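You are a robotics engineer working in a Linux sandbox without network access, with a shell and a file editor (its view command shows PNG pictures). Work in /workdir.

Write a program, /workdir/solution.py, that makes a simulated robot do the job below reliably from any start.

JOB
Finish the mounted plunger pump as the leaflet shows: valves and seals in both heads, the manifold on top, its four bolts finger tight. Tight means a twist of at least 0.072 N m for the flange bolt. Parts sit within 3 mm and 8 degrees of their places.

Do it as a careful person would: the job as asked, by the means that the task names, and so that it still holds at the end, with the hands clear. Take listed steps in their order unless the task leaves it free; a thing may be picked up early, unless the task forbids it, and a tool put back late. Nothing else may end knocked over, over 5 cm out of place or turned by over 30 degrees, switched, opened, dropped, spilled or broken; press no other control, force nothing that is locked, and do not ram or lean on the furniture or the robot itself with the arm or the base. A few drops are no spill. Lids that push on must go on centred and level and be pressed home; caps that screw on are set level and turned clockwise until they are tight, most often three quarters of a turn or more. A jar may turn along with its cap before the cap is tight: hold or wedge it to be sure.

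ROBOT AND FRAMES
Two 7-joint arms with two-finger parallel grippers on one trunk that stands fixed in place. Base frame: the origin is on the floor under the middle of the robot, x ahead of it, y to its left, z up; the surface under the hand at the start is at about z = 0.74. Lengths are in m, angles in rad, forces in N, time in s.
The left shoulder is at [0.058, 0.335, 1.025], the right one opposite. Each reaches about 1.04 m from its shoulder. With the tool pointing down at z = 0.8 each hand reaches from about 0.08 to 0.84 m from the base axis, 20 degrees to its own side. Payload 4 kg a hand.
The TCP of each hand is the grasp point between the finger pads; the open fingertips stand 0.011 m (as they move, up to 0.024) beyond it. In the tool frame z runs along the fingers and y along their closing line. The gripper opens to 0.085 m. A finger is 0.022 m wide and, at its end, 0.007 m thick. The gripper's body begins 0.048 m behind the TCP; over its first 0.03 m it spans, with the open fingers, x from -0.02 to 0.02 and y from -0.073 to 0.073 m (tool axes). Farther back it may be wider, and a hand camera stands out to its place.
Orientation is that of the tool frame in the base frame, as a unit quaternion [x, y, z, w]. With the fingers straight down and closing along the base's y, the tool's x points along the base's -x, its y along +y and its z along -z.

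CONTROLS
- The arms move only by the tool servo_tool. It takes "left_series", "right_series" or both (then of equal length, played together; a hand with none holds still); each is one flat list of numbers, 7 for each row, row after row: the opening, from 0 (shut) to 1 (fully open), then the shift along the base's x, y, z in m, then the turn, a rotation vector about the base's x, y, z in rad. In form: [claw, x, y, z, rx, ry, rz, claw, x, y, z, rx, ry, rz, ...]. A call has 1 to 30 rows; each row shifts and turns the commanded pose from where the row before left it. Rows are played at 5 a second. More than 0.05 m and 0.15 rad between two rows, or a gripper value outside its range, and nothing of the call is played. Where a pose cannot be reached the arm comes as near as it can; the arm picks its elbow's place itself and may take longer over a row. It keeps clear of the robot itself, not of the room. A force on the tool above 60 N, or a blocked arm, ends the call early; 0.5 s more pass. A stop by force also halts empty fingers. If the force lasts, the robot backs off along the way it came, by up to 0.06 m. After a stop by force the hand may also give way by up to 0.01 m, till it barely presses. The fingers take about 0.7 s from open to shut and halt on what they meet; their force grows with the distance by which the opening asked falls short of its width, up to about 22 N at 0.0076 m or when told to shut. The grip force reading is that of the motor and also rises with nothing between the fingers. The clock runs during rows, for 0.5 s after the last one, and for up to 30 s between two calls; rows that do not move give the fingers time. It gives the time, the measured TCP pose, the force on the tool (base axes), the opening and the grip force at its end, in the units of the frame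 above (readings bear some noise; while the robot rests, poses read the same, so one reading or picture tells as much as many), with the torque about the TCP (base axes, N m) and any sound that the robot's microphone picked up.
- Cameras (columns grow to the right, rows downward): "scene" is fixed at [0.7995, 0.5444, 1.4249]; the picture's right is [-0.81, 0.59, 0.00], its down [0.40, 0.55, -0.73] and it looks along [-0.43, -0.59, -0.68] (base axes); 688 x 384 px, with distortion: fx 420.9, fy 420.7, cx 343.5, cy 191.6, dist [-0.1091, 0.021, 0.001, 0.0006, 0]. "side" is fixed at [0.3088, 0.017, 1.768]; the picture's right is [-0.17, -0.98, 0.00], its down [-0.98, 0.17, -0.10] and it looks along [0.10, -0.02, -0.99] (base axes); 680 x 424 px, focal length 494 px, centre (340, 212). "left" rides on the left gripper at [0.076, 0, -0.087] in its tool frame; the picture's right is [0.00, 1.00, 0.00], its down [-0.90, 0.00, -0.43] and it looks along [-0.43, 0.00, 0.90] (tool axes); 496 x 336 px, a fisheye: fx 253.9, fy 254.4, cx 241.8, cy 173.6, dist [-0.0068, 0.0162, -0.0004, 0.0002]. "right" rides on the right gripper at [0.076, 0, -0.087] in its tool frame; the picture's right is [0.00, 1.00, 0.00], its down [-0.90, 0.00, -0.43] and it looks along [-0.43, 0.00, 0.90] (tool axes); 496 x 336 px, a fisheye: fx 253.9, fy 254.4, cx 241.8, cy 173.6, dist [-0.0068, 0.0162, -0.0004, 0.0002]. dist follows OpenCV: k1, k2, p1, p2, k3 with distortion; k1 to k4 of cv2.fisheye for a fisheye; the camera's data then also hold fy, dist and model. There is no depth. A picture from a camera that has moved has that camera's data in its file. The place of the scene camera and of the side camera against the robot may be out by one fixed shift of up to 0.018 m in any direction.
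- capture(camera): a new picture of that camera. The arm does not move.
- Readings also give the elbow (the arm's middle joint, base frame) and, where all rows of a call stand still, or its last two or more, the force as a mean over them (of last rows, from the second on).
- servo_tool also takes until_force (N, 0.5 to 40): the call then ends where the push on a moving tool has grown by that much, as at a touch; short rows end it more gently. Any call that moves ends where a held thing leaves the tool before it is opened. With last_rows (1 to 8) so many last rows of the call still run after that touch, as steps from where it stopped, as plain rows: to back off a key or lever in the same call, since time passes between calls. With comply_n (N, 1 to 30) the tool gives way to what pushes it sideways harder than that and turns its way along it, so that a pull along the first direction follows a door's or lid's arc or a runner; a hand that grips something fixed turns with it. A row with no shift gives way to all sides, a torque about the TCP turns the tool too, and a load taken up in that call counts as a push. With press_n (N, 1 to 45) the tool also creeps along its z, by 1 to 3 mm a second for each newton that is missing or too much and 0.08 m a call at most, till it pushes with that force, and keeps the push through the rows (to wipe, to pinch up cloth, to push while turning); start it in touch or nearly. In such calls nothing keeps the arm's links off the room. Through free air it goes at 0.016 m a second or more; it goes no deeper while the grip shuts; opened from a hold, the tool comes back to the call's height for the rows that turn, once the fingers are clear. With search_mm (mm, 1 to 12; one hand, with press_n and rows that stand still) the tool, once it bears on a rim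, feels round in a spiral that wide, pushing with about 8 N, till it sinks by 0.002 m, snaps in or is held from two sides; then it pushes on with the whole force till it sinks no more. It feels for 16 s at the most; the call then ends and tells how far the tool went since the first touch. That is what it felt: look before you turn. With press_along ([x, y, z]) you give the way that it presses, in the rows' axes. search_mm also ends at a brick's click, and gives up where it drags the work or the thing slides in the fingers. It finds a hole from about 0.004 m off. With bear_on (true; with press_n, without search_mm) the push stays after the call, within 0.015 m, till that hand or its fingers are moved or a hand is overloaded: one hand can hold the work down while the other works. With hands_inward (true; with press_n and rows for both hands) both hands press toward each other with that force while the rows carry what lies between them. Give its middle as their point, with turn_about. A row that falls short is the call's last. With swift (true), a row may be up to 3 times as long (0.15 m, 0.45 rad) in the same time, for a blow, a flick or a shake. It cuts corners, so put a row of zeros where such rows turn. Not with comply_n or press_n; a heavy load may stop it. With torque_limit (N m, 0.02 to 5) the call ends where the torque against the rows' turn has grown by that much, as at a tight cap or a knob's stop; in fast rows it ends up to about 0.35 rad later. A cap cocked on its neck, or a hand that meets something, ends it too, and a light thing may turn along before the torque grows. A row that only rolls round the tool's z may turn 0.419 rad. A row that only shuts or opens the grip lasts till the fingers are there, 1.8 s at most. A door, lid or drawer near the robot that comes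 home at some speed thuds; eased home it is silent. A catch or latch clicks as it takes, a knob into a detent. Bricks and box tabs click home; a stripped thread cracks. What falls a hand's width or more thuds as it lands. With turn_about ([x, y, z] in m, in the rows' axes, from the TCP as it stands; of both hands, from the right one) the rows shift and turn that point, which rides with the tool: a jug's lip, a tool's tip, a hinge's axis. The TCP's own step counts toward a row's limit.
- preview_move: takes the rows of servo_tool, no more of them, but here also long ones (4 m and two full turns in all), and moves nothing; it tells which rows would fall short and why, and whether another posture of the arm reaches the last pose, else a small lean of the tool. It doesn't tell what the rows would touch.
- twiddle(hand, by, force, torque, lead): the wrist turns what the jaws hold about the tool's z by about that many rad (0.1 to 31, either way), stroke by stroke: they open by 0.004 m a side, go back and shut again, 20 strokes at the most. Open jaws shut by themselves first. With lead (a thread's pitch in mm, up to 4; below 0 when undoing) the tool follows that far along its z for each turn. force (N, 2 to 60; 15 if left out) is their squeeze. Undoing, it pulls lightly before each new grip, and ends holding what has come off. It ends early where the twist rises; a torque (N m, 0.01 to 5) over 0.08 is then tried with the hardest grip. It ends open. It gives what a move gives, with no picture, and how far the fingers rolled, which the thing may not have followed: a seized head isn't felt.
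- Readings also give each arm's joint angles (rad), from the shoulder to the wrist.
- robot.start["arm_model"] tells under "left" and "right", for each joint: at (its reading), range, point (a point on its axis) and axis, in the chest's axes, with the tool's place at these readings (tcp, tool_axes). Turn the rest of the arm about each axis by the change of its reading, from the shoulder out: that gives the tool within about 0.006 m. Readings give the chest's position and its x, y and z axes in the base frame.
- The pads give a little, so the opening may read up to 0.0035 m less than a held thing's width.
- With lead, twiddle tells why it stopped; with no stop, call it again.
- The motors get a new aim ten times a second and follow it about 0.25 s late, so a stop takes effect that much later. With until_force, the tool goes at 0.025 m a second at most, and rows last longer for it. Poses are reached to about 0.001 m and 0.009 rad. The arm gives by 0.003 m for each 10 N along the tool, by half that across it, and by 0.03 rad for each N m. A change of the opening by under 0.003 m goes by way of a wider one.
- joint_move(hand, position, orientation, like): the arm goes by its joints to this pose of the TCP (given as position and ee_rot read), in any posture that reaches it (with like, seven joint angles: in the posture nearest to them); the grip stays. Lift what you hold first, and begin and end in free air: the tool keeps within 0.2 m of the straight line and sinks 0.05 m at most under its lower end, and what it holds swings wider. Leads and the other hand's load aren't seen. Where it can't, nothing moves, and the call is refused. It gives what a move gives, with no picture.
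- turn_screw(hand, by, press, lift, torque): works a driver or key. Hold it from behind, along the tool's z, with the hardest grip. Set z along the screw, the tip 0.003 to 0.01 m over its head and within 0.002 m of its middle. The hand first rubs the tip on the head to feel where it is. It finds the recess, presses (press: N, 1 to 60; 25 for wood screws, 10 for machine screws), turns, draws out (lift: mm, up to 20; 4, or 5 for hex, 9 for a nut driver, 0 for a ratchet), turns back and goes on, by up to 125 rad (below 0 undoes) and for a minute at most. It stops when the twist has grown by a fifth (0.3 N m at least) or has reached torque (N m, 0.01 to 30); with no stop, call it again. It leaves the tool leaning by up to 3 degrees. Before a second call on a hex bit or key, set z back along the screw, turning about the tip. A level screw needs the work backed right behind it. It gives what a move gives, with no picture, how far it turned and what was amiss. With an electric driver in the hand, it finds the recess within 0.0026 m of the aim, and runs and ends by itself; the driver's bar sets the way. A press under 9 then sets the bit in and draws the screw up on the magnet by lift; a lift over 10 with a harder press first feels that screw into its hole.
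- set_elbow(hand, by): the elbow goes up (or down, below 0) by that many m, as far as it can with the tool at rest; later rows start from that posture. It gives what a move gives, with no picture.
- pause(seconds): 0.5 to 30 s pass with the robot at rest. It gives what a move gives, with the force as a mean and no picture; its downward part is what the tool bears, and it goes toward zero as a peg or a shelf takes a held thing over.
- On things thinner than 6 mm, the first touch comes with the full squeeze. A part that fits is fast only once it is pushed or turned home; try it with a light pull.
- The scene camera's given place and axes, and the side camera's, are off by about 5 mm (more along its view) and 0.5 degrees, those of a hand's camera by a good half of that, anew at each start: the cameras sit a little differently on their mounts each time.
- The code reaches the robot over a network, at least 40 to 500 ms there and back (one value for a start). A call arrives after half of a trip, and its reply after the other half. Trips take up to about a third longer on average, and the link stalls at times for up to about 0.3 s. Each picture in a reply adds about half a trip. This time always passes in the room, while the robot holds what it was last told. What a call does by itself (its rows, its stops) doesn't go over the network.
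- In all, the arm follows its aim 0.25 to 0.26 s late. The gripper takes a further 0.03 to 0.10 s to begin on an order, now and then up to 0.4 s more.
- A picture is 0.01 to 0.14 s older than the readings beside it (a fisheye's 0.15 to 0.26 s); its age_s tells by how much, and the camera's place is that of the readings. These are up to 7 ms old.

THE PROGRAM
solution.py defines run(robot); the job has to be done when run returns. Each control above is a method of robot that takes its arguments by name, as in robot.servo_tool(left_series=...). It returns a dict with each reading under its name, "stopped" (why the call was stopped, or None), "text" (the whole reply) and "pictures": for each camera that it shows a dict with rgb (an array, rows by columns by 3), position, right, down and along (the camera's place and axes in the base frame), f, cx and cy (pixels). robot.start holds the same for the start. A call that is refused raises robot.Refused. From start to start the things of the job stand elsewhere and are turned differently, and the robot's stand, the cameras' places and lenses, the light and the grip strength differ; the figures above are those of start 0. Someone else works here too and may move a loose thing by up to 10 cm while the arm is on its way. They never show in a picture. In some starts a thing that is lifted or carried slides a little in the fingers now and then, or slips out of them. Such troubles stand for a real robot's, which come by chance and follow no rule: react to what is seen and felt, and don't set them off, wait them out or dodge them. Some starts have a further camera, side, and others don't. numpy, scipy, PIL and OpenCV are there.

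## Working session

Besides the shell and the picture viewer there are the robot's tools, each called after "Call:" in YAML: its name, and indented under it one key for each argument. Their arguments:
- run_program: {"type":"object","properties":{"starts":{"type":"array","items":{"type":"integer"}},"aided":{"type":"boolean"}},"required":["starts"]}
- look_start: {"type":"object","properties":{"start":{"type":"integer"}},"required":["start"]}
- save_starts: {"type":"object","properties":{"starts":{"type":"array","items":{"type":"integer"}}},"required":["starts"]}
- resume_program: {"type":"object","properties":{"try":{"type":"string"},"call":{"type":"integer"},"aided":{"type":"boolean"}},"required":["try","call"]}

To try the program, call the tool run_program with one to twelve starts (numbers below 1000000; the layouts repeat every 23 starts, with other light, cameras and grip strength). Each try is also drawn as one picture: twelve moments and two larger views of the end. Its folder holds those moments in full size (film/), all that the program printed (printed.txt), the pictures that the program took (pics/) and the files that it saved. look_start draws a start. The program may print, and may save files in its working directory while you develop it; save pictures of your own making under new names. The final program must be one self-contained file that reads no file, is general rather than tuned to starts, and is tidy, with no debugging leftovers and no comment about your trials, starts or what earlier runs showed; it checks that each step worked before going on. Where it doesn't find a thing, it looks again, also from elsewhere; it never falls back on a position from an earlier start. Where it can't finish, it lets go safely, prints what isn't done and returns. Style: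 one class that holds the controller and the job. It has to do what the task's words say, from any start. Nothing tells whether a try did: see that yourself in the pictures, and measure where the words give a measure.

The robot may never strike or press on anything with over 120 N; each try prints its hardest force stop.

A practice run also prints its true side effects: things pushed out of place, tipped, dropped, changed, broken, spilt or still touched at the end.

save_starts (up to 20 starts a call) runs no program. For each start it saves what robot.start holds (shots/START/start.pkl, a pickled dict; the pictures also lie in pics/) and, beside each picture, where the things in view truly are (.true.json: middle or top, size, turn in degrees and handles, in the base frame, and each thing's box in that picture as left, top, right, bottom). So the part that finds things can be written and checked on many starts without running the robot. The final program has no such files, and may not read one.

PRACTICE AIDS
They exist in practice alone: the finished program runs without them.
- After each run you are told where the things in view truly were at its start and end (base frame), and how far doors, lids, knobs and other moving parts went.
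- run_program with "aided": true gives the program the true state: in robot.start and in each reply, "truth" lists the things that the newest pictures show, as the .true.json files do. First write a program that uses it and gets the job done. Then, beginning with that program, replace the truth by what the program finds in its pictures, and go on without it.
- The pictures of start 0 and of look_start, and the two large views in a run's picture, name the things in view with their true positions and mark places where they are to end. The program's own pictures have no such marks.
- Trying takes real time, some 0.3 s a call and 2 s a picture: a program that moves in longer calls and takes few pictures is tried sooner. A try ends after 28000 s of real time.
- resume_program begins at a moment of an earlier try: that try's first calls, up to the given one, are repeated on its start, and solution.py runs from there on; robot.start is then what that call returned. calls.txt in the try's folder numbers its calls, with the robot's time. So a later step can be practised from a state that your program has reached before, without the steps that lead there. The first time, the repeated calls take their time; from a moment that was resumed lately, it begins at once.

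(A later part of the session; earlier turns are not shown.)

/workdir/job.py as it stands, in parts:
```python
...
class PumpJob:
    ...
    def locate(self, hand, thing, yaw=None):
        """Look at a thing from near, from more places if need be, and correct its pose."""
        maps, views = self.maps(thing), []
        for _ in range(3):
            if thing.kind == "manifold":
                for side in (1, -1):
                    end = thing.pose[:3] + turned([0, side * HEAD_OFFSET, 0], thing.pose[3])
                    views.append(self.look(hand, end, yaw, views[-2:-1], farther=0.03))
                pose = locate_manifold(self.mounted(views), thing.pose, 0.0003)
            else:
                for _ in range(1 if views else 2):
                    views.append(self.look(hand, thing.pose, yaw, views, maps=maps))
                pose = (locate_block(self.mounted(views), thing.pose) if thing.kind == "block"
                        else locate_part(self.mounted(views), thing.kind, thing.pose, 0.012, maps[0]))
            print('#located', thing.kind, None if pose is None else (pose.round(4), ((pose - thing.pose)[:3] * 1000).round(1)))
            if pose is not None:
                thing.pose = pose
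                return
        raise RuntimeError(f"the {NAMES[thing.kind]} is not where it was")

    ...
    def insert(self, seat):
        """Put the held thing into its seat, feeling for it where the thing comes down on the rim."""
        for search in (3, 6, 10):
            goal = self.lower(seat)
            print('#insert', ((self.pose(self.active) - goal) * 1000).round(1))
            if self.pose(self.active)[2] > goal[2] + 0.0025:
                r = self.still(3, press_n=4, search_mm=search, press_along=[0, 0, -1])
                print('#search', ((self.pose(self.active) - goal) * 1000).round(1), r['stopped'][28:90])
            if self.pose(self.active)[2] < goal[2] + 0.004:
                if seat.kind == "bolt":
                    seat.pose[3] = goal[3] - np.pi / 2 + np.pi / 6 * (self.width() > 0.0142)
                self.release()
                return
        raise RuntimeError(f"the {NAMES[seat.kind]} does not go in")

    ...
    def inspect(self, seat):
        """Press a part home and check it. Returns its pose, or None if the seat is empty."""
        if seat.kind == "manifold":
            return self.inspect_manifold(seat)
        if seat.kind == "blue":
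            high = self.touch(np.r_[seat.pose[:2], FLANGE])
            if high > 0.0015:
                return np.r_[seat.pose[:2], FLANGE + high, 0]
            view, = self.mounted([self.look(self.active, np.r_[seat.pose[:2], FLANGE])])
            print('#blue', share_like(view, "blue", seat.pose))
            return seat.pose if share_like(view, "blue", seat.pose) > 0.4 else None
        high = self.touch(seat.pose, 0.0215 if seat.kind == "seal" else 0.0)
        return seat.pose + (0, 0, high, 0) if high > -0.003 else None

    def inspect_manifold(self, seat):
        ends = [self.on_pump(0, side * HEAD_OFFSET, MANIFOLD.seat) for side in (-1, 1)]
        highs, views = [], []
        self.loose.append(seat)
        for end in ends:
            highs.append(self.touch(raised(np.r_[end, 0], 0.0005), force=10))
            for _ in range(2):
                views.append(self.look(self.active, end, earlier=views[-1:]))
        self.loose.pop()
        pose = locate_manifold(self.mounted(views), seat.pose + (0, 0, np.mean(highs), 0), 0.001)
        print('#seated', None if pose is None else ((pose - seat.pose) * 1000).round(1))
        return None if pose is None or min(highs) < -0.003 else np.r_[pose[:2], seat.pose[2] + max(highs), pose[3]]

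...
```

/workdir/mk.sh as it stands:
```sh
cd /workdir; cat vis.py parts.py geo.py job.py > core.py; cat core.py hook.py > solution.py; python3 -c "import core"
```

```bash
cd /workdir; cat vis.py parts.py
```

```text
from functools import lru_cache
from itertools import product
from types import SimpleNamespace as Record

import cv2
import numpy as np
from scipy.ndimage import map_coordinates
from scipy.spatial.transform import Rotation

TABLE = 0.740
FLANGE = TABLE + 0.081
HEAD_OFFSET = 0.121
HOLE_OFFSET = 0.0271
HOSE_END = (-0.096, -0.083)
KNOB = -0.176
TABLE_EDGE = 0.27
BLOCK_TOP = TABLE + 0.028
BLOCK_HOLES = [(x, y) for x in (0.024, -0.024) for y in (0.024, -0.024)]

# Sizes of the things to fit. width: between the jaws; depth: of the fingertips below the top; rest: height of the top
# over the table; seat and rim: heights of the top, and of the rim that it enters, over the head flanges;
# step: between the yaws at which it can be gripped.
PARTS = {
    "blue": Record(radius=0.0074, height=0.020, width=0.0148, depth=0.010, rest=0.020, seat=-0.008, rim=0.0, step=5),
    "white": Record(radius=0.0084, height=0.019, width=0.0168, depth=0.0095, rest=0.019, seat=0.011, rim=0.0, step=5),
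    "seal": Record(radius=0.0124, height=0.005, width=0.025, depth=0.0055, rest=0.016, seat=0.005, rim=0.011, step=5),
    "bolt": Record(radius=0.0072, height=0.042, width=0.0133, depth=0.011, rest=0.042, seat=0.041, rim=0.024, step=5),
}
MANIFOLD = Record(height=0.024, width=0.015, depth=0.014, rest=0.024, seat=0.024, rim=0.011, step=360, balance=-0.038)
SIZES = {**PARTS, "manifold": MANIFOLD}
PITCH = 0.00125
THREAD = 0.008
TWIST = 0.15

SIDE = {"left": 1, "right": -1}
SHOULDER = {hand: np.array([0.06, 0.33 * side, 1.025]) for hand, side in SIDE.items()}
TIP = 0.024
CAMERA = np.array([0.076, 0.0, -0.087 - TIP])
STROKE = 0.085


def turned(points, yaw):
    """Points (or directions) turned about the vertical; only x and y change."""
    points = np.array(points, float)
    c, s = np.cos(yaw), np.sin(yaw)
    points[..., :2] = points[..., :2] @ np.array([[c, s], [-s, c]])
    return points


def wrapped(angle, period=2 * np.pi):
    return (angle + period / 2) % period - period / 2


def ramp(values, low, high):
    return np.clip((values - low) / (high - low), 0, 1)


def make_view(picture, hand, opening):
    u, _, vt = np.linalg.svd(np.array([picture[k] for k in ("right", "down", "along")]).T)
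    rgb = picture["rgb"].astype(np.float32)
    rows, cols = np.indices(rgb.shape[:2])
    aside = np.abs(cols - picture["cx"])
    clear = (rows < 190) | (aside > 110 + 1.3 * (rows - 190)) | ((rows < 275) & (aside < 850 * opening - 3))
    clear &= np.hypot(rows - picture["cy"], cols - picture["cx"]) < 270
    red, green, blue = np.moveaxis(rgb + 4, -1, 0)
    wooden = clear & (red > 1.15 * green) & (red < 1.8 * green) & (green > 1.2 * blue) & (green > 40)
    wood = np.median(rgb[wooden], 0) if wooden.sum() > 500 else (150, 110, 75)
    return Record(
        hand=hand, tone=np.log((rgb + 4) / np.add(wood, 4)).astype(np.float32),
        soft=cv2.GaussianBlur(16 * np.sqrt(rgb + 4), (0, 0), 0.7), clear=clear.astype(np.float32),
        eye=np.array(picture["position"], float), axes=u @ vt, focal=np.array([picture["f"], picture["fy"]]),
        centre=np.array([picture["cx"], picture["cy"]]), dist=np.array(picture["dist"], float))


def remounted(view, mount):
    """The view with its camera shifted and turned, in its own axes, by the six numbers of mount."""
    moved = Record(**vars(view))
    moved.eye = view.eye + view.axes @ mount[:3]
    moved.axes = view.axes @ Rotation.from_rotvec(mount[3:]).as_matrix()
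    return moved


def project(view, points):
    local = (points - view.eye) @ view.axes
    radius = np.hypot(local[..., 0], local[..., 1]) + 1e-12
    angle = np.arctan2(radius, local[..., 2])
    bent = angle * np.polyval([*view.dist[::-1], 1.0], angle * angle)
    return local[..., :2] * (bent / radius)[..., None] * view.focal + view.centre


def grid(centre, half, step):
    """Points of a level plane through centre: rows run along x, columns along y."""
    half = np.broadcast_to(half, 2)
    x, y = (centre[i] + step * np.arange(-round(half[i] / step), round(half[i] / step) + 1) for i in (0, 1))
    return np.stack(np.broadcast_arrays(x[:, None], y[None], centre[2]), -1)


def plane_pixels(view, plane):
    """Pixels of a grid's points, interpolated between every fourth of them."""
    rows, cols = plane.shape[:2]
    corner, step = plane[0, 0], plane[1, 0, 0] - plane[0, 0, 0]
    x, y = (corner[i] + step * (4 * np.arange(-1, n // 4 + 2) + 1.5) for i, n in enumerate((rows, cols)))
    coarse = project(view, np.stack(np.broadcast_arrays(x[:, None], y[None], corner[2]), -1))
    return cv2.resize(coarse.astype(np.float32), None, fx=4, fy=4)[4:rows + 4, 4:cols + 4]


def sample(image, pixels):
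    return cv2.remap(image, pixels.astype(np.float32), None, cv2.INTER_CUBIC)


def sight(view, plane, pixels):
    """How well the view shows each point of a plane: 0 where it does not, more when near and from above."""
    height = view.eye[2] - plane[0, 0, 2]
    squared = (plane[:, :1, 0] - view.eye[0]) ** 2 + (plane[:1, :, 1] - view.eye[1]) ** 2 + height ** 2
    squared = squared.astype(np.float32)
    return (sample(view.clear, pixels) > 0.9) * (float(height) ** 2 / squared) ** 2 / np.sqrt(squared)


def edge_field(view, plane):
    """Edge directions on a plane as complex numbers of doubled angle, and how well the view shows each point."""
    pixels = plane_pixels(view, plane)
    image = sample(view.soft, pixels)
    scale = view.focal[0] * (plane[1, 0, 0] - plane[0, 0, 0]) / (view.eye[2] - plane[0, 0, 2])
    dx = cv2.Sobel(image, cv2.CV_32F, 0, 1, scale=1 / 8)
    dy = cv2.Sobel(image, cv2.CV_32F, 1, 0, scale=1 / 8)
    xx, yy, xy = (cv2.transform(a * b, np.ones((1, 3))) for a, b in ((dx, dx), (dy, dy), (dx, dy)))
    return (xx - yy + 2j * xy) / (xx + yy + float(6 * scale) ** 2), sight(view, plane, pixels)


def match(field, outline, step):
    """How well the edges around each point of the field follow the outline: 1 at best, 0 by chance."""
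    reach = int(np.abs(outline[:, :2]).max() / step) + 2
    kernel = np.zeros((2 * reach + 1, 2 * reach + 1), np.complex64)
    index = np.rint(outline[:, :2] / step).astype(int) + reach
    np.add.at(kernel, (index[:, 0], index[:, 1]), (outline[:, 2] + 1j * outline[:, 3]) ** 2 / len(outline))
    return sum(cv2.filter2D(np.ascontiguousarray(part(field)), -1, np.ascontiguousarray(part(kernel)),
                            borderType=cv2.BORDER_CONSTANT) for part in (np.real, np.imag))


def arc(radius, count, centre=(0, 0), start=0.0, end=2 * np.pi):
    """Outline of an arc. An outline has a row x, y, normal x, normal y for each point."""
    angle = start + (np.arange(count) + 0.5) / count * (end - start)
    normal = np.c_[np.cos(angle), np.sin(angle)]
    return np.c_[np.array(centre) + radius * normal, normal]


def oval_flange(waist, end, hole):
    """Outline of a two-bolt flange whose holes lie along x."""
    slant = np.arccos((waist - end) / HOLE_OFFSET)
    normal = np.array([np.cos(slant), np.sin(slant)])
    side = np.linspace(waist * normal, end * normal + (HOLE_OFFSET, 0), 14)
    quarter = np.vstack([arc(hole, 10, (HOLE_OFFSET, 0), 0, np.pi), arc(end, 7, (HOLE_OFFSET, 0), 0, slant),
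                         arc(waist, 3, (0, 0), slant, np.pi / 2), np.c_[side, np.tile(normal, (14, 1))]])
    return np.vstack([quarter * (a, b, a, b) for a in (1, -1) for b in (1, -1)])


def both_ends(outline):
    return np.vstack([outline + (0, side * HEAD_OFFSET, 0, 0) for side in (1, -1)])


def polygon(corners, apothem):
    """Outline of a regular polygon with one flat facing x."""
    along = np.linspace(-0.8, 0.8, 48 // corners) * apothem * np.tan(np.pi / corners)
    flat = np.c_[np.full_like(along, apothem), along, np.ones_like(along), np.zeros_like(along)]
    return np.vstack([spun(flat, 2 * np.pi * k / corners) for k in range(corners)])


def spun(outline, yaw):
    return np.c_[turned(outline[:, :2], yaw), turned(outline[:, 2:], yaw)]


MANIFOLD_OUTLINE = oval_flange(0.0174, 0.0092, 0.00435)
HEAD_OUTLINE = np.vstack([MANIFOLD_OUTLINE, arc(0.0088, 40)])
BLOCK_OUTLINE = np.vstack([polygon(4, 0.045), *(arc(0.0046, 12, hole) for hole in BLOCK_HOLES)])


def mean_edge_field(views, plane):
    fields, weights = zip(*(edge_field(view, plane) for view in views))
    return sum(f * w for f, w in zip(fields, weights)) / (sum(weights) + 0.7)


def placed(outline, pose):
    """Points and normals of an outline laid level at pose (x, y, z, yaw)."""
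    flat = np.zeros((len(outline), 1))
    return turned(np.c_[outline[:, :2], flat], pose[3]) + pose[:3], turned(np.c_[outline[:, 2:], flat], pose[3])


def find_flange_pair(views, outline, centre, half):
    """Best pose of two flanges a head's distance apart on the plane through centre, and its score."""
    step = 0.0015
    plane = grid(centre, half, step)
    field = mean_edge_field(views, plane)
    rim = int(HEAD_OFFSET / step) + 1
    rows, cols = field.shape
    best = (None, -1.0)
    for coarse in np.radians(np.arange(-90, 90, 5)):
        single = match(field, spun(outline, coarse), step)
        single = np.pad(cv2.dilate(single, np.ones((3, 3))), rim)
        for yaw in coarse + np.radians(np.arange(-3, 3.1, 1)):
            shift = np.rint(turned([0, HEAD_OFFSET / step], yaw)).astype(int)
            a, b = (single[i:i + rows, j:j + cols] for i, j in (rim + shift, rim - shift))
            _, score, _, (col, row) = cv2.minMaxLoc(a + b + np.minimum(a, b))
            if score / 3 > best[1]:
                best = (np.r_[plane[row, col], yaw], score / 3)
    return best


def find_edges(view, points, normals, reach):
    """The colour edge nearest to each point along its normal: its pixel, the normal in the picture, its weight."""
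    pixels = project(view, points)
    tangent = project(view, points + 1e-4 * turned(normals, np.pi / 2)) - pixels
    across = np.c_[tangent[:, 1], -tangent[:, 0]] / np.linalg.norm(tangent, axis=1)[:, None]
    steps = np.arange(-reach - 1, reach + 1.01, 0.25)
    lines = pixels[:, None] + steps[:, None] * across[:, None]
    colours = np.stack([map_coordinates(view.soft[..., c], [lines[..., 1], lines[..., 0]], order=1)
                        for c in range(3)], -1)
    slope = np.linalg.norm(colours[:, 4:] - colours[:, :-4], axis=-1)
    before, here, after = slope[:, :-2], slope[:, 1:-1], slope[:, 2:]
    steps = steps[3:-3]
    merit = ((here >= after) & (here > before)) * np.sqrt(here) * np.exp(-0.5 * (steps / reach) ** 2)
    pick = np.arange(len(points)), merit.argmax(1)
    a, b, c = before[pick], here[pick], after[pick]
    offset = steps[pick[1]] + 0.25 * np.clip(0.5 * (a - c) / (a - 2 * b + c - 1e-9), -1, 1)
    visible = sample(view.clear, pixels[None])[0] > 0.9
    return pixels + offset[:, None] * across, across, visible * (merit.max(1) > 0) * b / (b + 8)


def fit_edges(scene, guess, spread, reaches):
    """Adjust the numbers of guess till the outlines follow the edges in the pictures.

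    scene(numbers) gives (view, points, normals) for each picture; spread tells how far each number may be off.
    Returns the numbers and, for each picture, which outline points have found their edge.
    """
    guess, spread = np.array(guess, float), np.array(spread, float)
    change = np.zeros(len(guess))

    def misses(trial, edges):
        return [((project(view, points) - pixels) * across).sum(1)
                for (view, points, _), (pixels, across, _) in zip(scene(guess + trial * spread), edges)]

    def residuals(trial, edges):
        return np.concatenate([miss * edge[2] for miss, edge in zip(misses(trial, edges), edges)])

    for reach in reaches:
        edges = [find_edges(*item, reach) for item in scene(guess + change * spread)]
        for _ in range(3):
            miss = residuals(change, edges)
            jacobian = np.stack([(residuals(change + 1e-3 * unit, edges) - miss) / 1e-3
                                 for unit in np.eye(len(guess))], 1)
            weighted = jacobian.T / (1 + (5 * miss / reach) ** 2)
            change -= np.linalg.solve(weighted @ jacobian + np.eye(len(guess)), weighted @ miss + change)
    found = [(np.abs(miss) < 0.8) & (edge[2] > 0.25) for miss, edge in zip(misses(change, edges), edges)]
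    return guess + change * spread, found


def calibrate(views, pump, mounts, reaches):
    """Fit the pump's pose and both cameras' mounts together to the edges of the two head flanges."""
    outline = both_ends(HEAD_OUTLINE)

    def scene(numbers):
        points, normals = placed(outline, np.r_[numbers[:2], FLANGE, numbers[2]])
        mount = {"left": numbers[3:9], "right": numbers[9:]}
        return [(remounted(view, mount[view.hand]), points, normals) for view in views]

    guess = np.r_[pump[[0, 1, 3]], mounts["left"], mounts["right"]]
    numbers, found = fit_edges(scene, guess, [0.01, 0.01, 0.03] + 2 * ([0.003] * 3 + [0.005] * 3), reaches)
    return np.r_[numbers[:2], FLANGE, numbers[2]], {"left": numbers[3:9], "right": numbers[9:]}, found


def mean_tone(views, plane):
    """The colour of a plane's points against that of the wood (logarithms of red, green and blue)."""
    total, weights = 0.0, 1e-3
    for view in views:
        pixels = plane_pixels(view, plane)
        weight = sight(view, plane, pixels)[..., None]
        total, weights = total + weight * sample(view.tone, pixels), weights + weight
    return total / weights


def find_outline(views, outline, centre, half, yaws, step=0.0015):
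    """Best pose of an outline on the plane through centre, and its score."""
    plane = grid(centre, half, step)
    field = mean_edge_field(views, plane)
    peaks = [cv2.minMaxLoc(match(field, spun(outline, yaw), step)) for yaw in yaws]
    best = np.argmax([peak[1] for peak in peaks])
    col, row = peaks[best][3]
    return np.r_[plane[row, col], yaws[best]], peaks[best][1]


def find_leaflet(views, centre, half):
    """Pose of the leaflet's front edge, where paper begins behind wood, and its score."""
    step = 0.004
    plane = grid(centre, half, step)
    tone = mean_tone(views, plane)
    paper = np.minimum(ramp(tone[..., 2], 0.3, 0.6), ramp(tone[..., 2] - tone[..., 0], 0.15, 0.3))
    best = (None, -1.0)
    for yaw in np.radians(np.arange(-60, 61, 1.5)):
        x, y, _ = np.moveaxis(turned(grid((0, 0, 0), 0.27, step), -yaw), -1, 0)
        inside = np.abs(y) < 0.21
        behind, before = inside & (x > 0) & (x < 0.016), inside & (x < 0) & (x > -0.016)
        beside = ~inside & (np.abs(y) < 0.26) & (x > 0) & (x < 0.016)
        kernel = behind / behind.sum() - before / before.sum() - 0.5 * beside / beside.sum()
        scores = cv2.filter2D(paper, -1, kernel, borderType=cv2.BORDER_CONSTANT) * (plane[..., 0] > centre[0])
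        _, score, _, (col, row) = cv2.minMaxLoc(scores)
        if score > best[1]:
            best = (np.r_[plane[row, col], yaw], score)
    return best


# ---------------------------------------------------------------- the small parts

PART_OUTLINES = {"blue": arc(0.0072, 40), "white": arc(0.0082, 40), "bolt": polygon(6, 0.0065),
                 "seal": np.vstack([arc(0.0124, 40), arc(0.0083, 20)])}


def likeness(kind, tone):
    """How much each tone looks like the top of a part of that kind, from 0 to 1."""
    red, green, blue = np.moveaxis(tone, -1, 0)
    if kind == "blue":
        return ramp(blue - red, 0.8, 1.2)
    if kind == "seal":
        return ramp(-red, 0.1, 0.4) * ramp(blue - red, 1.1, 0.8)
    grey = ramp(blue - red, 0.05, 0.25) * ramp(blue - red, 1.1, 0.8) * ramp(red - green, 0.1, -0.05)
    return grey * ramp(green, 0.1, 0.45) if kind == "white" else grey


def part_scores(views, kind, plane, heights):
    """For each point of a plane, how well edges and colours fit the top of a part of that kind there."""
    step = plane[1, 0, 0] - plane[0, 0, 0]
    edges, colour, weights = 0.0, 0.0, 0.3
    for view in views:
        field, weight = edge_field(view, plane)
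        weight = weight * in_sight(view, plane, heights)
        edges, weights = edges + weight * field, weights + weight
        colour = colour + weight * likeness(kind, sample(view.tone, plane_pixels(view, plane)))
    radius = PARTS[kind].radius
    distance = np.linalg.norm(grid((0, 0, 0), 0.02, step), axis=-1)
    inside = (distance < radius - 0.001) & (distance > (0.009 if kind == "seal" else 0))
    around = (distance > radius + 0.003) & (distance < radius + 0.007)
    contrast = cv2.filter2D(colour / weights, -1, inside / inside.sum() - 0.7 * around / around.sum())
    outline = arc(0.007, 40) if kind == "bolt" else PART_OUTLINES[kind]
    return np.sqrt(np.maximum(match(edges / weights, outline, step), 0) * np.maximum(contrast, 0))


def in_sight(view, plane, heights):
    """Which points of a plane nothing hides from the view."""
    free = ~hidden(heights, view.eye, plane[::4, ::4])
    return np.repeat(np.repeat(free, 4, 0), 4, 1)[:plane.shape[0], :plane.shape[1]]


def peaks(scores, plane, least):
    """The points of a plane that score best in their neighbourhood, with their scores."""
    tops = (scores > least) & (scores == cv2.dilate(scores, np.ones((9, 9))))
    return list(zip(plane[tops], scores[tops]))


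def find_parts(views, centre, half, heights):
    """All that looks like a small part standing on the table, in the dish or in the block, best first."""
    seen = []
    for kind, part in PARTS.items():
        plane = grid((*centre, TABLE + part.rest + 0.001), half, 0.0012)
        ground = height_at(heights, plane)
        free = (ground < TABLE + 0.015) | ((kind == "bolt") & (np.abs(ground - BLOCK_TOP) < 0.001))
        seen += [Record(kind=kind, pose=np.r_[point, 0.0], score=score)
                 for point, score in peaks(free * part_scores(views, kind, plane, heights), plane, 0.3)]
    parts = []
    for part in sorted(seen, key=lambda part: -part.score):
        if all(np.linalg.norm((part.pose - other.pose)[:2]) > 0.014 for other in parts):
            parts.append(part)
    return parts


def locate_part(views, kind, guess, within, heights):
    """Exact pose of the top of a part that two of the views show within that distance of guess, or None."""
    plane = grid(guess, within + 0.02, 0.0006)
    near = np.linalg.norm(plane - guess[:3], axis=-1) <= within
    scores = near * part_scores(views, kind, plane, heights)
    if scores.max() < 0.4:
        return None
    outline, peak = PART_OUTLINES[kind], np.unravel_index(scores.argmax(), scores.shape)
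    yaw = 0.0
    if kind == "bolt":
        yaw = find_outline(views, outline, plane[peak], 0.012, np.radians(np.arange(0, 60, 5)), 0.0004)[0][3]

    def scene(pose):
        return [(view, *placed(outline, pose)) for view in views]

    pose, found = fit_edges(scene, np.r_[plane[peak], yaw], [0.002, 0.002, 0.001, 0.1], (3, 2, 1.5))
    return pose if sum(share.mean() > 0.4 for share in found) > 1 else None


def is_still_there(view, part, maps):
    """Whether the view, unless something hides the part from it, shows it where it was."""
    plane = grid(part.pose, 0.024, 0.0008)
    near = np.linalg.norm(plane - part.pose[:3], axis=-1) < 0.003
    return hidden(maps[7], view.eye, part.pose[:3]) or part_scores([view], part.kind, plane, maps[0])[near].max() > 0.25


def share_like(view, kind, top):
    """How much of the middle of a part's top, if it stood there, has the colour of that kind."""
    return likeness(kind, sample(view.tone, project(view, grid(top, 0.003, 0.0005)))).mean()


def locate_block(views, guess):
    """Exact pose of the bolt block near guess, or None."""
    def scene(pose):
        return [(view, *placed(BLOCK_OUTLINE, pose)) for view in views]

    pose, found = fit_edges(scene, guess, [0.003, 0.003, 1e-4, 0.05], (5, 3, 2, 1.5))
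    return pose if max(share.mean() for share in found) > 0.5 else None


# ---------------------------------------------------------------- the pump's and the manifold's ends

def right_way_round(views, pose, mark, radius):
    """The pose, turned half round if need be so that a round mark lies at that place of its frame."""
    def score(trial):
        plane = grid(trial[:3] + turned(mark, trial[3]), 0.024, 0.001)
        return match(mean_edge_field(views, plane), arc(radius, 60), 0.001)[20:29, 20:29].max()

    return max((pose, pose + (0, 0, 0, np.pi)), key=score)


def locate_manifold(views, guess, rise):
    """Exact pose of a level manifold near guess whose height may be off by rise, or None."""
    outline = both_ends(MANIFOLD_OUTLINE)

    def scene(pose):
        return [(view, *placed(outline, pose)) for view in views]

    pose, found = fit_edges(scene, guess, [0.004, 0.004, rise, 0.03], (6, 4, 3, 2, 1.5))
    return pose if np.reshape(found, (len(views), 2, -1)).mean(2).max(0).min() > 0.45 else None
```

```bash
cd /workdir; python - <<'E'
s=open('job.py').read()
s=s.replace("""r['stopped'][28:90])""","""(r['stopped'] or '')[28:90])""")
s=s.replace('''        """Press a part home and check it. Returns its pose, or None if the seat is empty."""
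        if seat.kind == "manifold":
            return self.inspect_manifold(seat)
        if seat.kind == "blue":
''','''        """Press a part home and check it. Returns its pose, or None if the seat is empty."""
        self.fitted.append(seat)
        try:
            return self.inspect_manifold(seat) if seat.kind == "manifold" else self.inspect_part(seat)
        finally:
            self.fitted.pop()

    def inspect_part(self, seat):
        if seat.kind == "blue":
''')
s=s.replace("""        self.loose.append(seat)
        for end in ends:""","""        for end in ends:""")
s=s.replace("""        self.loose.pop()
        pose = locate_manifold""","""        pose = locate_manifold""")
open('job.py','w').write(s)
E
sh mk.sh; timeout 300 python fake.py 0 5 2>&1 | tail -8
```

```text
0 516 82 33 []  ['3.14', '3.14', '3.14', '3.14']
5 521 82 27 []  ['3.14', '3.14', '3.14', '3.14']
```

Call:
run_program:
  starts: [255,261,264,267,270,271,272,256,260,263,265,268]
  aided: true

```text
start 255: the program ran to its end; ended at 1115 s after 488 calls; force stops 0; side effects: none; picture: runs/016_start255/film.png
truly, at the start (base frame, m): blue suction valve middle [0.628, 0.112, 0.75], turned -169.0 degrees; white delivery valve middle [0.508, 0.217, 0.75], turned -25.0 degrees; black port seal middle [0.672, 0.246, 0.753], turned -101.0 degrees; blue suction valve middle [0.525, 0.015, 0.75], turned 45.0 degrees; white delivery valve middle [0.551, 0.083, 0.75], turned -24.0 degrees; black port seal middle [0.68, 0.291, 0.753], turned -101.0 degrees; delivery manifold middle [0.408, -0.111, 0.764], turned 80.0 degrees; flange bolt middle [0.724, -0.328, 0.761], turned 110.0 degrees; flange bolt middle [0.593, -0.234, 0.761], turned 152.0 degrees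; flange bolt middle [0.627, -0.234, 0.761], turned -97.0 degrees; flange bolt middle [0.411, -0.321, 0.761], turned 61.0 degrees; drilled bolt block middle [0.555, -0.35, 0.754], turned -90.0 degrees; red valve dish middle [0.637, 0.276, 0.746], turned -101.0 degrees
truly, at the end (base frame, m): white delivery valve middle [0.625, 0.071, 0.822], turned -22.0 degrees; blue suction valve middle [0.625, -0.171, 0.803], turned 44.0 degrees; white delivery valve middle [0.625, -0.171, 0.822], turned -23.0 degrees; delivery manifold middle [0.626, -0.067, 0.845], turned -90.0 degrees; flange bolt middle [0.652, 0.071, 0.833], turned 84.0 degrees; flange bolt middle [0.598, 0.071, 0.833], turned 133.0 degrees; flange bolt middle [0.598, -0.171, 0.833], turned -134.0 degrees; flange bolt middle [0.652, -0.171, 0.833], turned 41.0 degrees; drilled bolt block middle [0.554, -0.35, 0.754], turned -89.0 degrees; red valve dish middle [0.637, 0.276, 0.746], turned -101.0 degrees
[ 1111.0] The pump is finished.

start 261: the program ran to its end; ended at 1096 s after 470 calls; force stops 0; side effects: none; picture: runs/016_start261/film.png
truly, at the start (base frame, m): blue suction valve middle [0.609, 0.42, 0.75], turned 60.0 degrees; white delivery valve middle [0.506, 0.215, 0.753], turned 166.0 degrees; black port seal middle [0.541, 0.262, 0.753], turned -87.0 degrees; blue suction valve middle [0.632, 0.196, 0.75], turned 59.0 degrees; white delivery valve middle [0.434, 0.132, 0.75], turned 55.0 degrees; black port seal middle [0.539, 0.308, 0.753], turned -87.0 degrees; delivery manifold middle [0.349, -0.048, 0.764], turned 87.0 degrees; flange bolt middle [0.581, -0.244, 0.761], turned -68.0 degrees; flange bolt middle [0.546, -0.155, 0.761], turned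 13.0 degrees; flange bolt middle [0.627, -0.087, 0.761], turned 120.0 degrees; flange bolt middle [0.701, -0.311, 0.761], turned 4.0 degrees; drilled bolt block middle [0.505, -0.3, 0.754], turned -90.0 degrees; red valve dish middle [0.5, 0.283, 0.746], turned -87.0 degrees
truly, at the end (base frame, m): blue suction valve middle [0.575, -0.121, 0.803], turned 67.0 degrees; white delivery valve middle [0.575, -0.121, 0.822], turned 165.0 degrees; black port seal middle [0.574, -0.121, 0.823], turned -82.0 degrees; blue suction valve middle [0.575, 0.121, 0.803], turned 66.0 degrees; white delivery valve middle [0.575, 0.121, 0.822], turned 93.0 degrees; black port seal middle [0.574, 0.121, 0.823], turned -83.0 degrees; delivery manifold middle [0.575, -0.017, 0.845], turned -90.0 degrees; flange bolt middle [0.548, -0.121, 0.833], turned -77.0 degrees; flange bolt middle [0.602, -0.121, 0.833], turned -11.0 degrees; flange bolt middle [0.548, 0.121, 0.833], turned 48.0 degrees; flange bolt middle [0.602, 0.121, 0.833], turned -13.0 degrees; drilled bolt block middle [0.503, -0.301, 0.754], turned -89.0 degrees; red valve dish middle [0.499, 0.284, 0.746], turned -87.0 degrees
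[ 1092.0] The pump is finished.

start 264: the program ran to its end; ended at 306 s after 156 calls; force stops 0; side effects: none; picture: runs/016_start264/film.png
truly, at the start (base frame, m): blue suction valve middle [0.301, 0.281, 0.75], turned 38.0 degrees; white delivery valve middle [0.405, 0.249, 0.753], turned 46.0 degrees; black port seal middle [0.485, 0.167, 0.753], turned -90.0 degrees; blue suction valve middle [0.281, 0.055, 0.75], turned 92.0 degrees; white delivery valve middle [0.63, 0.285, 0.75], turned -9.0 degrees; black port seal middle [0.485, 0.213, 0.753], turned -90.0 degrees; delivery manifold middle [0.355, -0.104, 0.764], turned -92.0 degrees; flange bolt middle [0.353, -0.417, 0.761], turned 109.0 degrees; flange bolt middle [0.414, -0.305, 0.761], turned 160.0 degrees; flange bolt middle [0.576, -0.224, 0.761], turned 93.0 degrees; flange bolt middle [0.463, -0.312, 0.761], turned 105.0 degrees; red valve dish middle [0.445, 0.19, 0.746], turned -90.0 degrees; drilled bolt block middle [0.455, -0.4, 0.754], turned -90.0 degrees; pump leaflet middle [0.753, -0.076, 0.873], turned -81.0 degrees
truly, at the end (base frame, m): blue suction valve middle [0.363, 0.441, 0.747], turned 125.0 degrees; white delivery valve middle [0.405, 0.249, 0.753], turned 46.0 degrees; black port seal middle [0.485, 0.167, 0.753], turned -90.0 degrees; blue suction valve middle [0.525, -0.221, 0.803], turned 94.0 degrees; white delivery valve middle [0.63, 0.285, 0.75], turned -9.0 degrees; black port seal middle [0.485, 0.213, 0.753], turned -90.0 degrees; delivery manifold middle [0.355, -0.104, 0.764], turned -92.0 degrees; flange bolt middle [0.353, -0.417, 0.761], turned 109.0 degrees; flange bolt middle [0.414, -0.305, 0.761], turned 160.0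 degrees; flange bolt middle [0.576, -0.224, 0.761], turned 93.0 degrees; flange bolt middle [0.463, -0.312, 0.761], turned 105.0 degrees; pump leaflet middle [0.753, -0.076, 0.873], turned -81.0 degrees; red valve dish middle [0.445, 0.19, 0.746], turned -90.0 degrees
[  303.1] Not finished: the left hand did not arrive (stopped in row 3 (left hand): the held thing left the tool; the commanded pose is now the measured one).

start 267: the program ran to its end; ended at 2553 s after 981 calls; force stops 0; side effects: none; picture: runs/016_start267/film.png
truly, at the start (base frame, m): blue suction valve middle [0.404, 0.152, 0.75], turned -95.0 degrees; white delivery valve middle [0.757, 0.314, 0.75], turned -154.0 degrees; black port seal middle [0.513, 0.341, 0.753], turned -104.0 degrees; blue suction valve middle [0.716, 0.21, 0.75], turned 106.0 degrees; white delivery valve middle [0.612, 0.252, 0.75], turned -33.0 degrees; black port seal middle [0.524, 0.386, 0.753], turned -104.0 degrees; delivery manifold middle [0.568, -0.085, 0.764], turned -171.0 degrees; flange bolt middle [0.476, -0.216, 0.761], turned -45.0 degrees; flange bolt middle [0.75, -0.207, 0.761], turned 17.0 degrees; flange bolt middle [0.456, -0.325, 0.761], turned -129.0 degrees; flange bolt middle [0.462, -0.277, 0.761], turned 4.0 degrees; red valve dish middle [0.48, 0.373, 0.746], turned -104.0 degrees; drilled bolt block middle [0.555, -0.25, 0.754], turned -90.0 degrees
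truly, at the end (base frame, m): blue suction valve middle [0.625, -0.071, 0.803], turned -96.0 degrees; white delivery valve middle [0.625, 0.172, 0.822], turned -145.0 degrees; black port seal middle [0.624, 0.172, 0.823], turned -95.0 degrees; blue suction valve middle [0.625, 0.171, 0.803], turned 108.0 degrees; white delivery valve middle [0.625, -0.071, 0.822], turned -28.0 degrees; black port seal middle [0.624, -0.07, 0.823], turned -120.0 degrees; delivery manifold middle [0.625, 0.033, 0.845], turned -90.0 degrees; flange bolt middle [0.476, -0.216, 0.761], turned -45.0 degrees; flange bolt middle [0.598, -0.071, 0.841], turned 21.0 degrees; flange bolt middle [0.652, 0.171, 0.841], turned -171.0 degrees; flange bolt middle [0.652, -0.071, 0.841], turned 0.0 degrees; red valve dish middle [0.48, 0.373, 0.746], turned -104.0 degrees; drilled bolt block middle [0.555, -0.25, 0.754], turned -90.0 degrees
[ 2522.9] Not finished: a flange bolt is not fitted.

start 270: the program ran to its end; ended at 996 s after 476 calls; force stops 0; side effects: none; picture: runs/016_start270/film.png
truly, at the start (base frame, m): blue suction valve middle [0.686, 0.252, 0.75], turned -103.0 degrees; white delivery valve middle [0.385, 0.399, 0.75], turned -83.0 degrees; black port seal middle [0.602, 0.364, 0.753], turned -81.0 degrees; blue suction valve middle [0.472, 0.503, 0.75], turned 1.0 degrees; white delivery valve middle [0.523, 0.438, 0.753], turned -123.0 degrees; black port seal middle [0.595, 0.41, 0.753], turned -81.0 degrees; delivery manifold middle [0.468, 0.095, 0.764], turned 119.0 degrees; flange bolt middle [0.463, -0.105, 0.761], turned 84.0 degrees; flange bolt middle [0.571, -0.115, 0.761], turned -95.0 degrees; flange bolt middle [0.679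, 0.013, 0.761], turned -156.0 degrees; flange bolt middle [0.578, -0.318, 0.761], turned 60.0 degrees; red valve dish middle [0.559, 0.381, 0.746], turned -81.0 degrees; drilled bolt block middle [0.555, -0.2, 0.754], turned -90.0 degrees
truly, at the end (base frame, m): blue suction valve middle [0.625, 0.221, 0.803], turned -100.0 degrees; white delivery valve middle [0.625, 0.221, 0.822], turned -82.0 degrees; black port seal middle [0.625, 0.222, 0.823], turned -84.0 degrees; blue suction valve middle [0.625, -0.021, 0.803], turned -4.0 degrees; white delivery valve middle [0.625, -0.021, 0.822], turned -76.0 degrees; black port seal middle [0.625, -0.021, 0.823], turned -84.0 degrees; delivery manifold middle [0.625, 0.083, 0.845], turned -90.0 degrees; flange bolt middle [0.652, 0.221, 0.833], turned 54.0 degrees; flange bolt middle [0.598, 0.221, 0.833], turned -120.0 degrees; flange bolt middle [0.598, -0.021, 0.833], turned 163.0 degrees; flange bolt middle [0.652, -0.021, 0.833], turned 37.0 degrees; red valve dish middle [0.559, 0.381, 0.746], turned -81.0 degrees; drilled bolt block middle [0.555, -0.201, 0.754], turned -89.0 degrees
[  992.7] The pump is finished.

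start 271: the program ran to its end; ended at 1007 s after 468 calls; force stops 0; side effects: none; picture: runs/016_start271/film.png
truly, at the start (base frame, m): blue suction valve middle [0.366, 0.229, 0.75], turned -160.0 degrees; white delivery valve middle [0.494, 0.116, 0.75], turned -32.0 degrees; black port seal middle [0.517, 0.222, 0.753], turned -110.0 degrees; blue suction valve middle [0.626, 0.191, 0.75], turned -71.0 degrees; white delivery valve middle [0.758, 0.299, 0.75], turned 157.0 degrees; black port seal middle [0.533, 0.265, 0.753], turned -110.0 degrees; delivery manifold middle [0.408, -0.117, 0.764], turned -87.0 degrees; flange bolt middle [0.656, -0.25, 0.761], turned 31.0 degrees; flange bolt middle [0.529, -0.175, 0.761], turned 77.0 degrees; flange bolt middle [0.488, -0.477, 0.761], turned -123.0 degrees; flange bolt middle [0.619, -0.225, 0.761], turned 151.0 degrees; red valve dish middle [0.488, 0.257, 0.746], turned -110.0 degrees; drilled bolt block middle [0.555, -0.35, 0.754], turned -90.0 degrees
truly, at the end (base frame, m): blue suction valve middle [0.625, -0.171, 0.803], turned -153.0 degrees; white delivery valve middle [0.625, -0.171, 0.822], turned -33.0 degrees; black port seal middle [0.625, -0.171, 0.823], turned -104.0 degrees; blue suction valve middle [0.625, 0.071, 0.803], turned -73.0 degrees; white delivery valve middle [0.625, 0.071, 0.822], turned 157.0 degrees; black port seal middle [0.624, 0.071, 0.823], turned -109.0 degrees; delivery manifold middle [0.625, -0.068, 0.845], turned -90.0 degrees; flange bolt middle [0.652, 0.071, 0.833], turned -63.0 degrees; flange bolt middle [0.598, 0.071, 0.833], turned 47.0 degrees; flange bolt middle [0.652, -0.171, 0.833], turned 149.0 degrees; flange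 bolt middle [0.598, -0.171, 0.833], turned 127.0 degrees; drilled bolt block middle [0.554, -0.35, 0.754], turned -89.0 degrees; red valve dish middle [0.487, 0.257, 0.746], turned -111.0 degrees
[ 1002.6] The pump is finished.

start 272: the program ran to its end; ended at 991 s after 502 calls; force stops 0; side effects: none; picture: runs/016_start272/film.png
truly, at the start (base frame, m): blue suction valve middle [0.313, 0.271, 0.75], turned -122.0 degrees; white delivery valve middle [0.572, 0.438, 0.75], turned -59.0 degrees; black port seal middle [0.506, 0.237, 0.753], turned -96.0 degrees; blue suction valve middle [0.646, 0.224, 0.75], turned -158.0 degrees; white delivery valve middle [0.343, 0.344, 0.75], turned -50.0 degrees; black port seal middle [0.511, 0.283, 0.753], turned -96.0 degrees; delivery manifold middle [0.403, -0.244, 0.764], turned -89.0 degrees; flange bolt middle [0.532, -0.427, 0.761], turned 66.0 degrees; flange bolt middle [0.578, -0.172, 0.761], turned 130.0 degrees; flange bolt middle [0.63, -0.21, 0.761], turned 72.0 degrees; flange bolt middle [0.624, -0.155, 0.761], turned -49.0 degrees; red valve dish middle [0.469, 0.264, 0.746], turned -96.0 degrees; drilled bolt block middle [0.505, -0.3, 0.754], turned -90.0 degrees; pump leaflet middle [0.781, -0.096, 0.873], turned -91.0 degrees
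truly, at the end (base frame, m): blue suction valve middle [0.575, -0.121, 0.803], turned -121.0 degrees; white delivery valve middle [0.575, -0.121, 0.822], turned -50.0 degrees; black port seal middle [0.575, 0.121, 0.823], turned -85.0 degrees; white delivery valve middle [0.575, 0.121, 0.822], turned -51.0 degrees; black port seal middle [0.574, -0.121, 0.823], turned -87.0 degrees; delivery manifold middle [0.574, -0.017, 0.845], turned -90.0 degrees; flange bolt middle [0.602, -0.121, 0.833], turned 45.0 degrees; flange bolt middle [0.548, -0.121, 0.833], turned 107.0 degrees; flange bolt middle [0.602, 0.121, 0.833], turned -27.0 degrees; flange bolt middle [0.548, 0.121, 0.833], turned -73.0 degrees; drilled bolt block middle [0.504, -0.3, 0.754], turned -90.0 degrees; red valve dish middle [0.469, 0.264, 0.746], turned -96.0 degrees
[  987.2] The pump is finished.

start 256: the program ran to its end; ended at 1030 s after 441 calls; force stops 0; side effects: none; picture: runs/016_start256/film.png
truly, at the start (base frame, m): blue suction valve middle [0.274, 0.634, 0.75], turned -33.0 degrees; white delivery valve middle [0.267, 0.559, 0.75], turned -122.0 degrees; black port seal middle [0.487, 0.632, 0.753], turned -87.0 degrees; blue suction valve middle [0.519, 0.524, 0.75], turned 0.0 degrees; white delivery valve middle [0.616, 0.597, 0.75], turned 105.0 degrees; black port seal middle [0.485, 0.677, 0.753], turned -87.0 degrees; delivery manifold middle [0.344, 0.33, 0.764], turned -103.0 degrees; flange bolt middle [0.371, 0.019, 0.761], turned -166.0 degrees; flange bolt middle [0.602, 0.041, 0.761], turned -55.0 degrees; flange bolt middle [0.566, 0.136, 0.761], turned 158.0 degrees; flange bolt middle [0.467, 0.215, 0.761], turned 124.0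 degrees; drilled bolt block middle [0.455, 0.05, 0.754], turned -90.0 degrees; red valve dish middle [0.446, 0.653, 0.746], turned -87.0 degrees; pump leaflet middle [0.776, 0.455, 0.873], turned -93.0 degrees
truly, at the end (base frame, m): blue suction valve middle [0.525, 0.229, 0.803], turned -26.0 degrees; white delivery valve middle [0.525, 0.471, 0.822], turned -95.0 degrees; black port seal middle [0.524, 0.23, 0.823], turned -79.0 degrees; white delivery valve middle [0.525, 0.229, 0.822], turned 143.0 degrees; black port seal middle [0.525, 0.472, 0.823], turned -79.0 degrees; delivery manifold middle [0.525, 0.333, 0.845], turned -90.0 degrees; flange bolt middle [0.552, 0.471, 0.833], turned 175.0 degrees; flange bolt middle [0.552, 0.229, 0.833], turned -67.0 degrees; flange bolt middle [0.498, 0.229, 0.833], turned 143.0 degrees; flange bolt middle [0.498, 0.471, 0.833], turned 85.0 degrees; red valve dish middle [0.446, 0.652, 0.746], turned -87.0 degrees
[ 1027.4] The pump is finished.

start 260: the program ran to its end; ended at 991 s after 475 calls; force stops 0; side effects: none; picture: runs/016_start260/film.png
truly, at the start (base frame, m): blue suction valve middle [0.545, 0.404, 0.75], turned -56.0 degrees; white delivery valve middle [0.514, 0.149, 0.75], turned 47.0 degrees; black port seal middle [0.595, 0.269, 0.753], turned -94.0 degrees; blue suction valve middle [0.584, 0.152, 0.75], turned -62.0 degrees; white delivery valve middle [0.521, 0.096, 0.75], turned 133.0 degrees; black port seal middle [0.598, 0.315, 0.753], turned -94.0 degrees; delivery manifold middle [0.393, 0.02, 0.764], turned -91.0 degrees; flange bolt middle [0.524, -0.116, 0.761], turned 42.0 degrees; flange bolt middle [0.471, -0.361, 0.761], turned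 -110.0 degrees; flange bolt middle [0.472, -0.041, 0.761], turned 123.0 degrees; flange bolt middle [0.522, -0.169, 0.761], turned -132.0 degrees; red valve dish middle [0.556, 0.295, 0.746], turned -94.0 degrees; pump leaflet middle [0.771, 0.132, 0.873], turned -87.0 degrees; drilled bolt block middle [0.555, -0.3, 0.754], turned -90.0 degrees
truly, at the end (base frame, m): blue suction valve middle [0.625, -0.121, 0.803], turned -28.0 degrees; white delivery valve middle [0.625, -0.121, 0.822], turned 47.0 degrees; black port seal middle [0.625, -0.122, 0.823], turned -90.0 degrees; blue suction valve middle [0.625, 0.121, 0.803], turned -60.0 degrees; white delivery valve middle [0.625, 0.121, 0.822], turned 135.0 degrees; delivery manifold middle [0.626, -0.018, 0.845], turned -90.0 degrees; flange bolt middle [0.598, 0.121, 0.833], turned 26.0 degrees; flange bolt middle [0.652, -0.121, 0.833], turned -127.0 degrees; flange bolt middle [0.652, 0.121, 0.833], turned 103.0 degrees; flange bolt middle [0.598, -0.121, 0.833], turned -145.0 degrees; drilled bolt block middle [0.555, -0.3, 0.754], turned -90.0 degrees; red valve dish middle [0.556, 0.295, 0.746], turned -94.0 degrees
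[  987.4] The pump is finished.

start 263: the program ran to its end; ended at 963 s after 456 calls; force stops 0; side effects: none; picture: runs/016_start263/film.png
truly, at the start (base frame, m): blue suction valve middle [0.319, 0.158, 0.75], turned -133.0 degrees; white delivery valve middle [0.325, 0.011, 0.75], turned -147.0 degrees; black port seal middle [0.55, 0.229, 0.753], turned -68.0 degrees; blue suction valve middle [0.506, 0.201, 0.754], turned -32.0 degrees; white delivery valve middle [0.673, 0.111, 0.75], turned -60.0 degrees; black port seal middle [0.533, 0.272, 0.753], turned -68.0 degrees; delivery manifold middle [0.423, -0.092, 0.764], turned -99.0 degrees; flange bolt middle [0.39, -0.341, 0.761], turned -118.0 degrees; flange bolt middle [0.322, -0.236, 0.761], turned -110.0 degrees; flange bolt middle [0.566, -0.263, 0.761], turned 19.0 degrees; flange bolt middle [0.43, -0.322, 0.761], turned -164.0 degrees; red valve dish middle [0.504, 0.236, 0.746], turned -68.0 degrees; drilled bolt block middle [0.505, -0.35, 0.754], turned -90.0 degrees
truly, at the end (base frame, m): blue suction valve middle [0.575, -0.171, 0.803], turned -134.0 degrees; white delivery valve middle [0.575, -0.171, 0.822], turned -150.0 degrees; black port seal middle [0.575, -0.17, 0.823], turned -70.0 degrees; white delivery valve middle [0.575, 0.071, 0.822], turned -59.0 degrees; black port seal middle [0.574, 0.071, 0.823], turned -63.0 degrees; delivery manifold middle [0.575, -0.067, 0.845], turned -90.0 degrees; flange bolt middle [0.602, 0.071, 0.833], turned -146.0 degrees; flange bolt middle [0.602, -0.171, 0.833], turned -134.0 degrees; flange bolt middle [0.548, 0.071, 0.833], turned -3.0 degrees; flange bolt middle [0.548, -0.171, 0.833],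 turned 168.0 degrees; drilled bolt block middle [0.505, -0.35, 0.754], turned -90.0 degrees; red valve dish middle [0.505, 0.236, 0.746], turned -68.0 degrees
[  958.5] The pump is finished.

start 265: the program ran to its end; ended at 1049 s after 508 calls; force stops 0; side effects: none; picture: runs/016_start265/film.png
truly, at the start (base frame, m): blue suction valve middle [0.562, 0.127, 0.75], turned 1.0 degrees; white delivery valve middle [0.375, 0.249, 0.75], turned -103.0 degrees; black port seal middle [0.64, 0.304, 0.753], turned -79.0 degrees; blue suction valve middle [0.609, 0.284, 0.754], turned -171.0 degrees; white delivery valve middle [0.555, 0.19, 0.75], turned 111.0 degrees; black port seal middle [0.631, 0.349, 0.753], turned -79.0 degrees; delivery manifold middle [0.391, 0.033, 0.764], turned 95.0 degrees; flange bolt middle [0.689, -0.167, 0.761], turned -158.0 degrees; flange bolt middle [0.532, -0.193, 0.761], turned 80.0 degrees; flange bolt middle [0.372, -0.201, 0.761], turned 67.0 degrees; flange bolt middle [0.601, -0.176, 0.761], turned 74.0 degrees; drilled bolt block middle [0.555, -0.3, 0.754], turned -90.0 degrees; red valve dish middle [0.596, 0.319, 0.746], turned -79.0 degrees
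truly, at the end (base frame, m): blue suction valve middle [0.625, 0.121, 0.803], turned -1.0 degrees; white delivery valve middle [0.625, -0.121, 0.822], turned -99.0 degrees; black port seal middle [0.625, -0.121, 0.823], turned -85.0 degrees; blue suction valve middle [0.625, -0.121, 0.803], turned 130.0 degrees; white delivery valve middle [0.625, 0.121, 0.822], turned 113.0 degrees; black port seal middle [0.626, 0.122, 0.823], turned -85.0 degrees; delivery manifold middle [0.625, -0.017, 0.845], turned -90.0 degrees; flange bolt middle [0.598, -0.121, 0.833], turned 179.0 degrees; flange bolt middle [0.598, 0.121, 0.833], turned 57.0 degrees; flange bolt middle [0.652, 0.121, 0.833], turned 48.0 degrees; flange bolt middle [0.652, -0.121, 0.833], turned 37.0 degrees; drilled bolt block middle [0.556, -0.3, 0.754], turned -91.0 degrees; red valve dish middle [0.596, 0.319, 0.746], turned -79.0 degrees
[ 1045.5] The pump is finished.

start 268: the program ran to its end; ended at 1086 s after 448 calls; force stops 0; side effects: none; picture: runs/016_start268/film.png
truly, at the start (base frame, m): blue suction valve middle [0.724, 0.351, 0.75], turned 65.0 degrees; white delivery valve middle [0.585, 0.25, 0.75], turned 94.0 degrees; black port seal middle [0.532, 0.343, 0.753], turned -94.0 degrees; blue suction valve middle [0.548, 0.496, 0.75], turned -76.0 degrees; white delivery valve middle [0.633, 0.304, 0.75], turned 76.0 degrees; black port seal middle [0.536, 0.389, 0.753], turned -94.0 degrees; delivery manifold middle [0.422, 0.081, 0.764], turned 96.0 degrees; flange bolt middle [0.661, -0.123, 0.761], turned 67.0 degrees; flange bolt middle [0.601, -0.086, 0.761], turned -52.0 degrees; flange bolt middle [0.57, -0.052, 0.761], turned -6.0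 degrees; flange bolt middle [0.484, -0.161, 0.761], turned -6.0 degrees; red valve dish middle [0.494, 0.369, 0.746], turned -94.0 degrees; drilled bolt block middle [0.555, -0.2, 0.754], turned -90.0 degrees
truly, at the end (base frame, m): blue suction valve middle [0.625, 0.221, 0.803], turned 57.0 degrees; white delivery valve middle [0.625, 0.221, 0.822], turned 90.0 degrees; black port seal middle [0.625, 0.221, 0.823], turned -99.0 degrees; blue suction valve middle [0.625, -0.021, 0.803], turned -80.0 degrees; white delivery valve middle [0.625, -0.021, 0.822], turned 77.0 degrees; black port seal middle [0.626, -0.021, 0.823], turned -92.0 degrees; delivery manifold middle [0.625, 0.082, 0.845], turned -90.0 degrees; flange bolt middle [0.598, -0.021, 0.833], turned 23.0 degrees; flange bolt middle [0.598, 0.221, 0.833], turned -69.0 degrees; flange bolt middle [0.652, 0.221, 0.833], turned -55.0 degrees; flange bolt middle [0.652, -0.021, 0.833], turned -47.0 degrees; red valve dish middle [0.494, 0.369, 0.746], turned -94.0 degrees; drilled bolt block middle [0.555, -0.2, 0.754], turned -90.0 degrees
[ 1081.2] The pump is finished.
```

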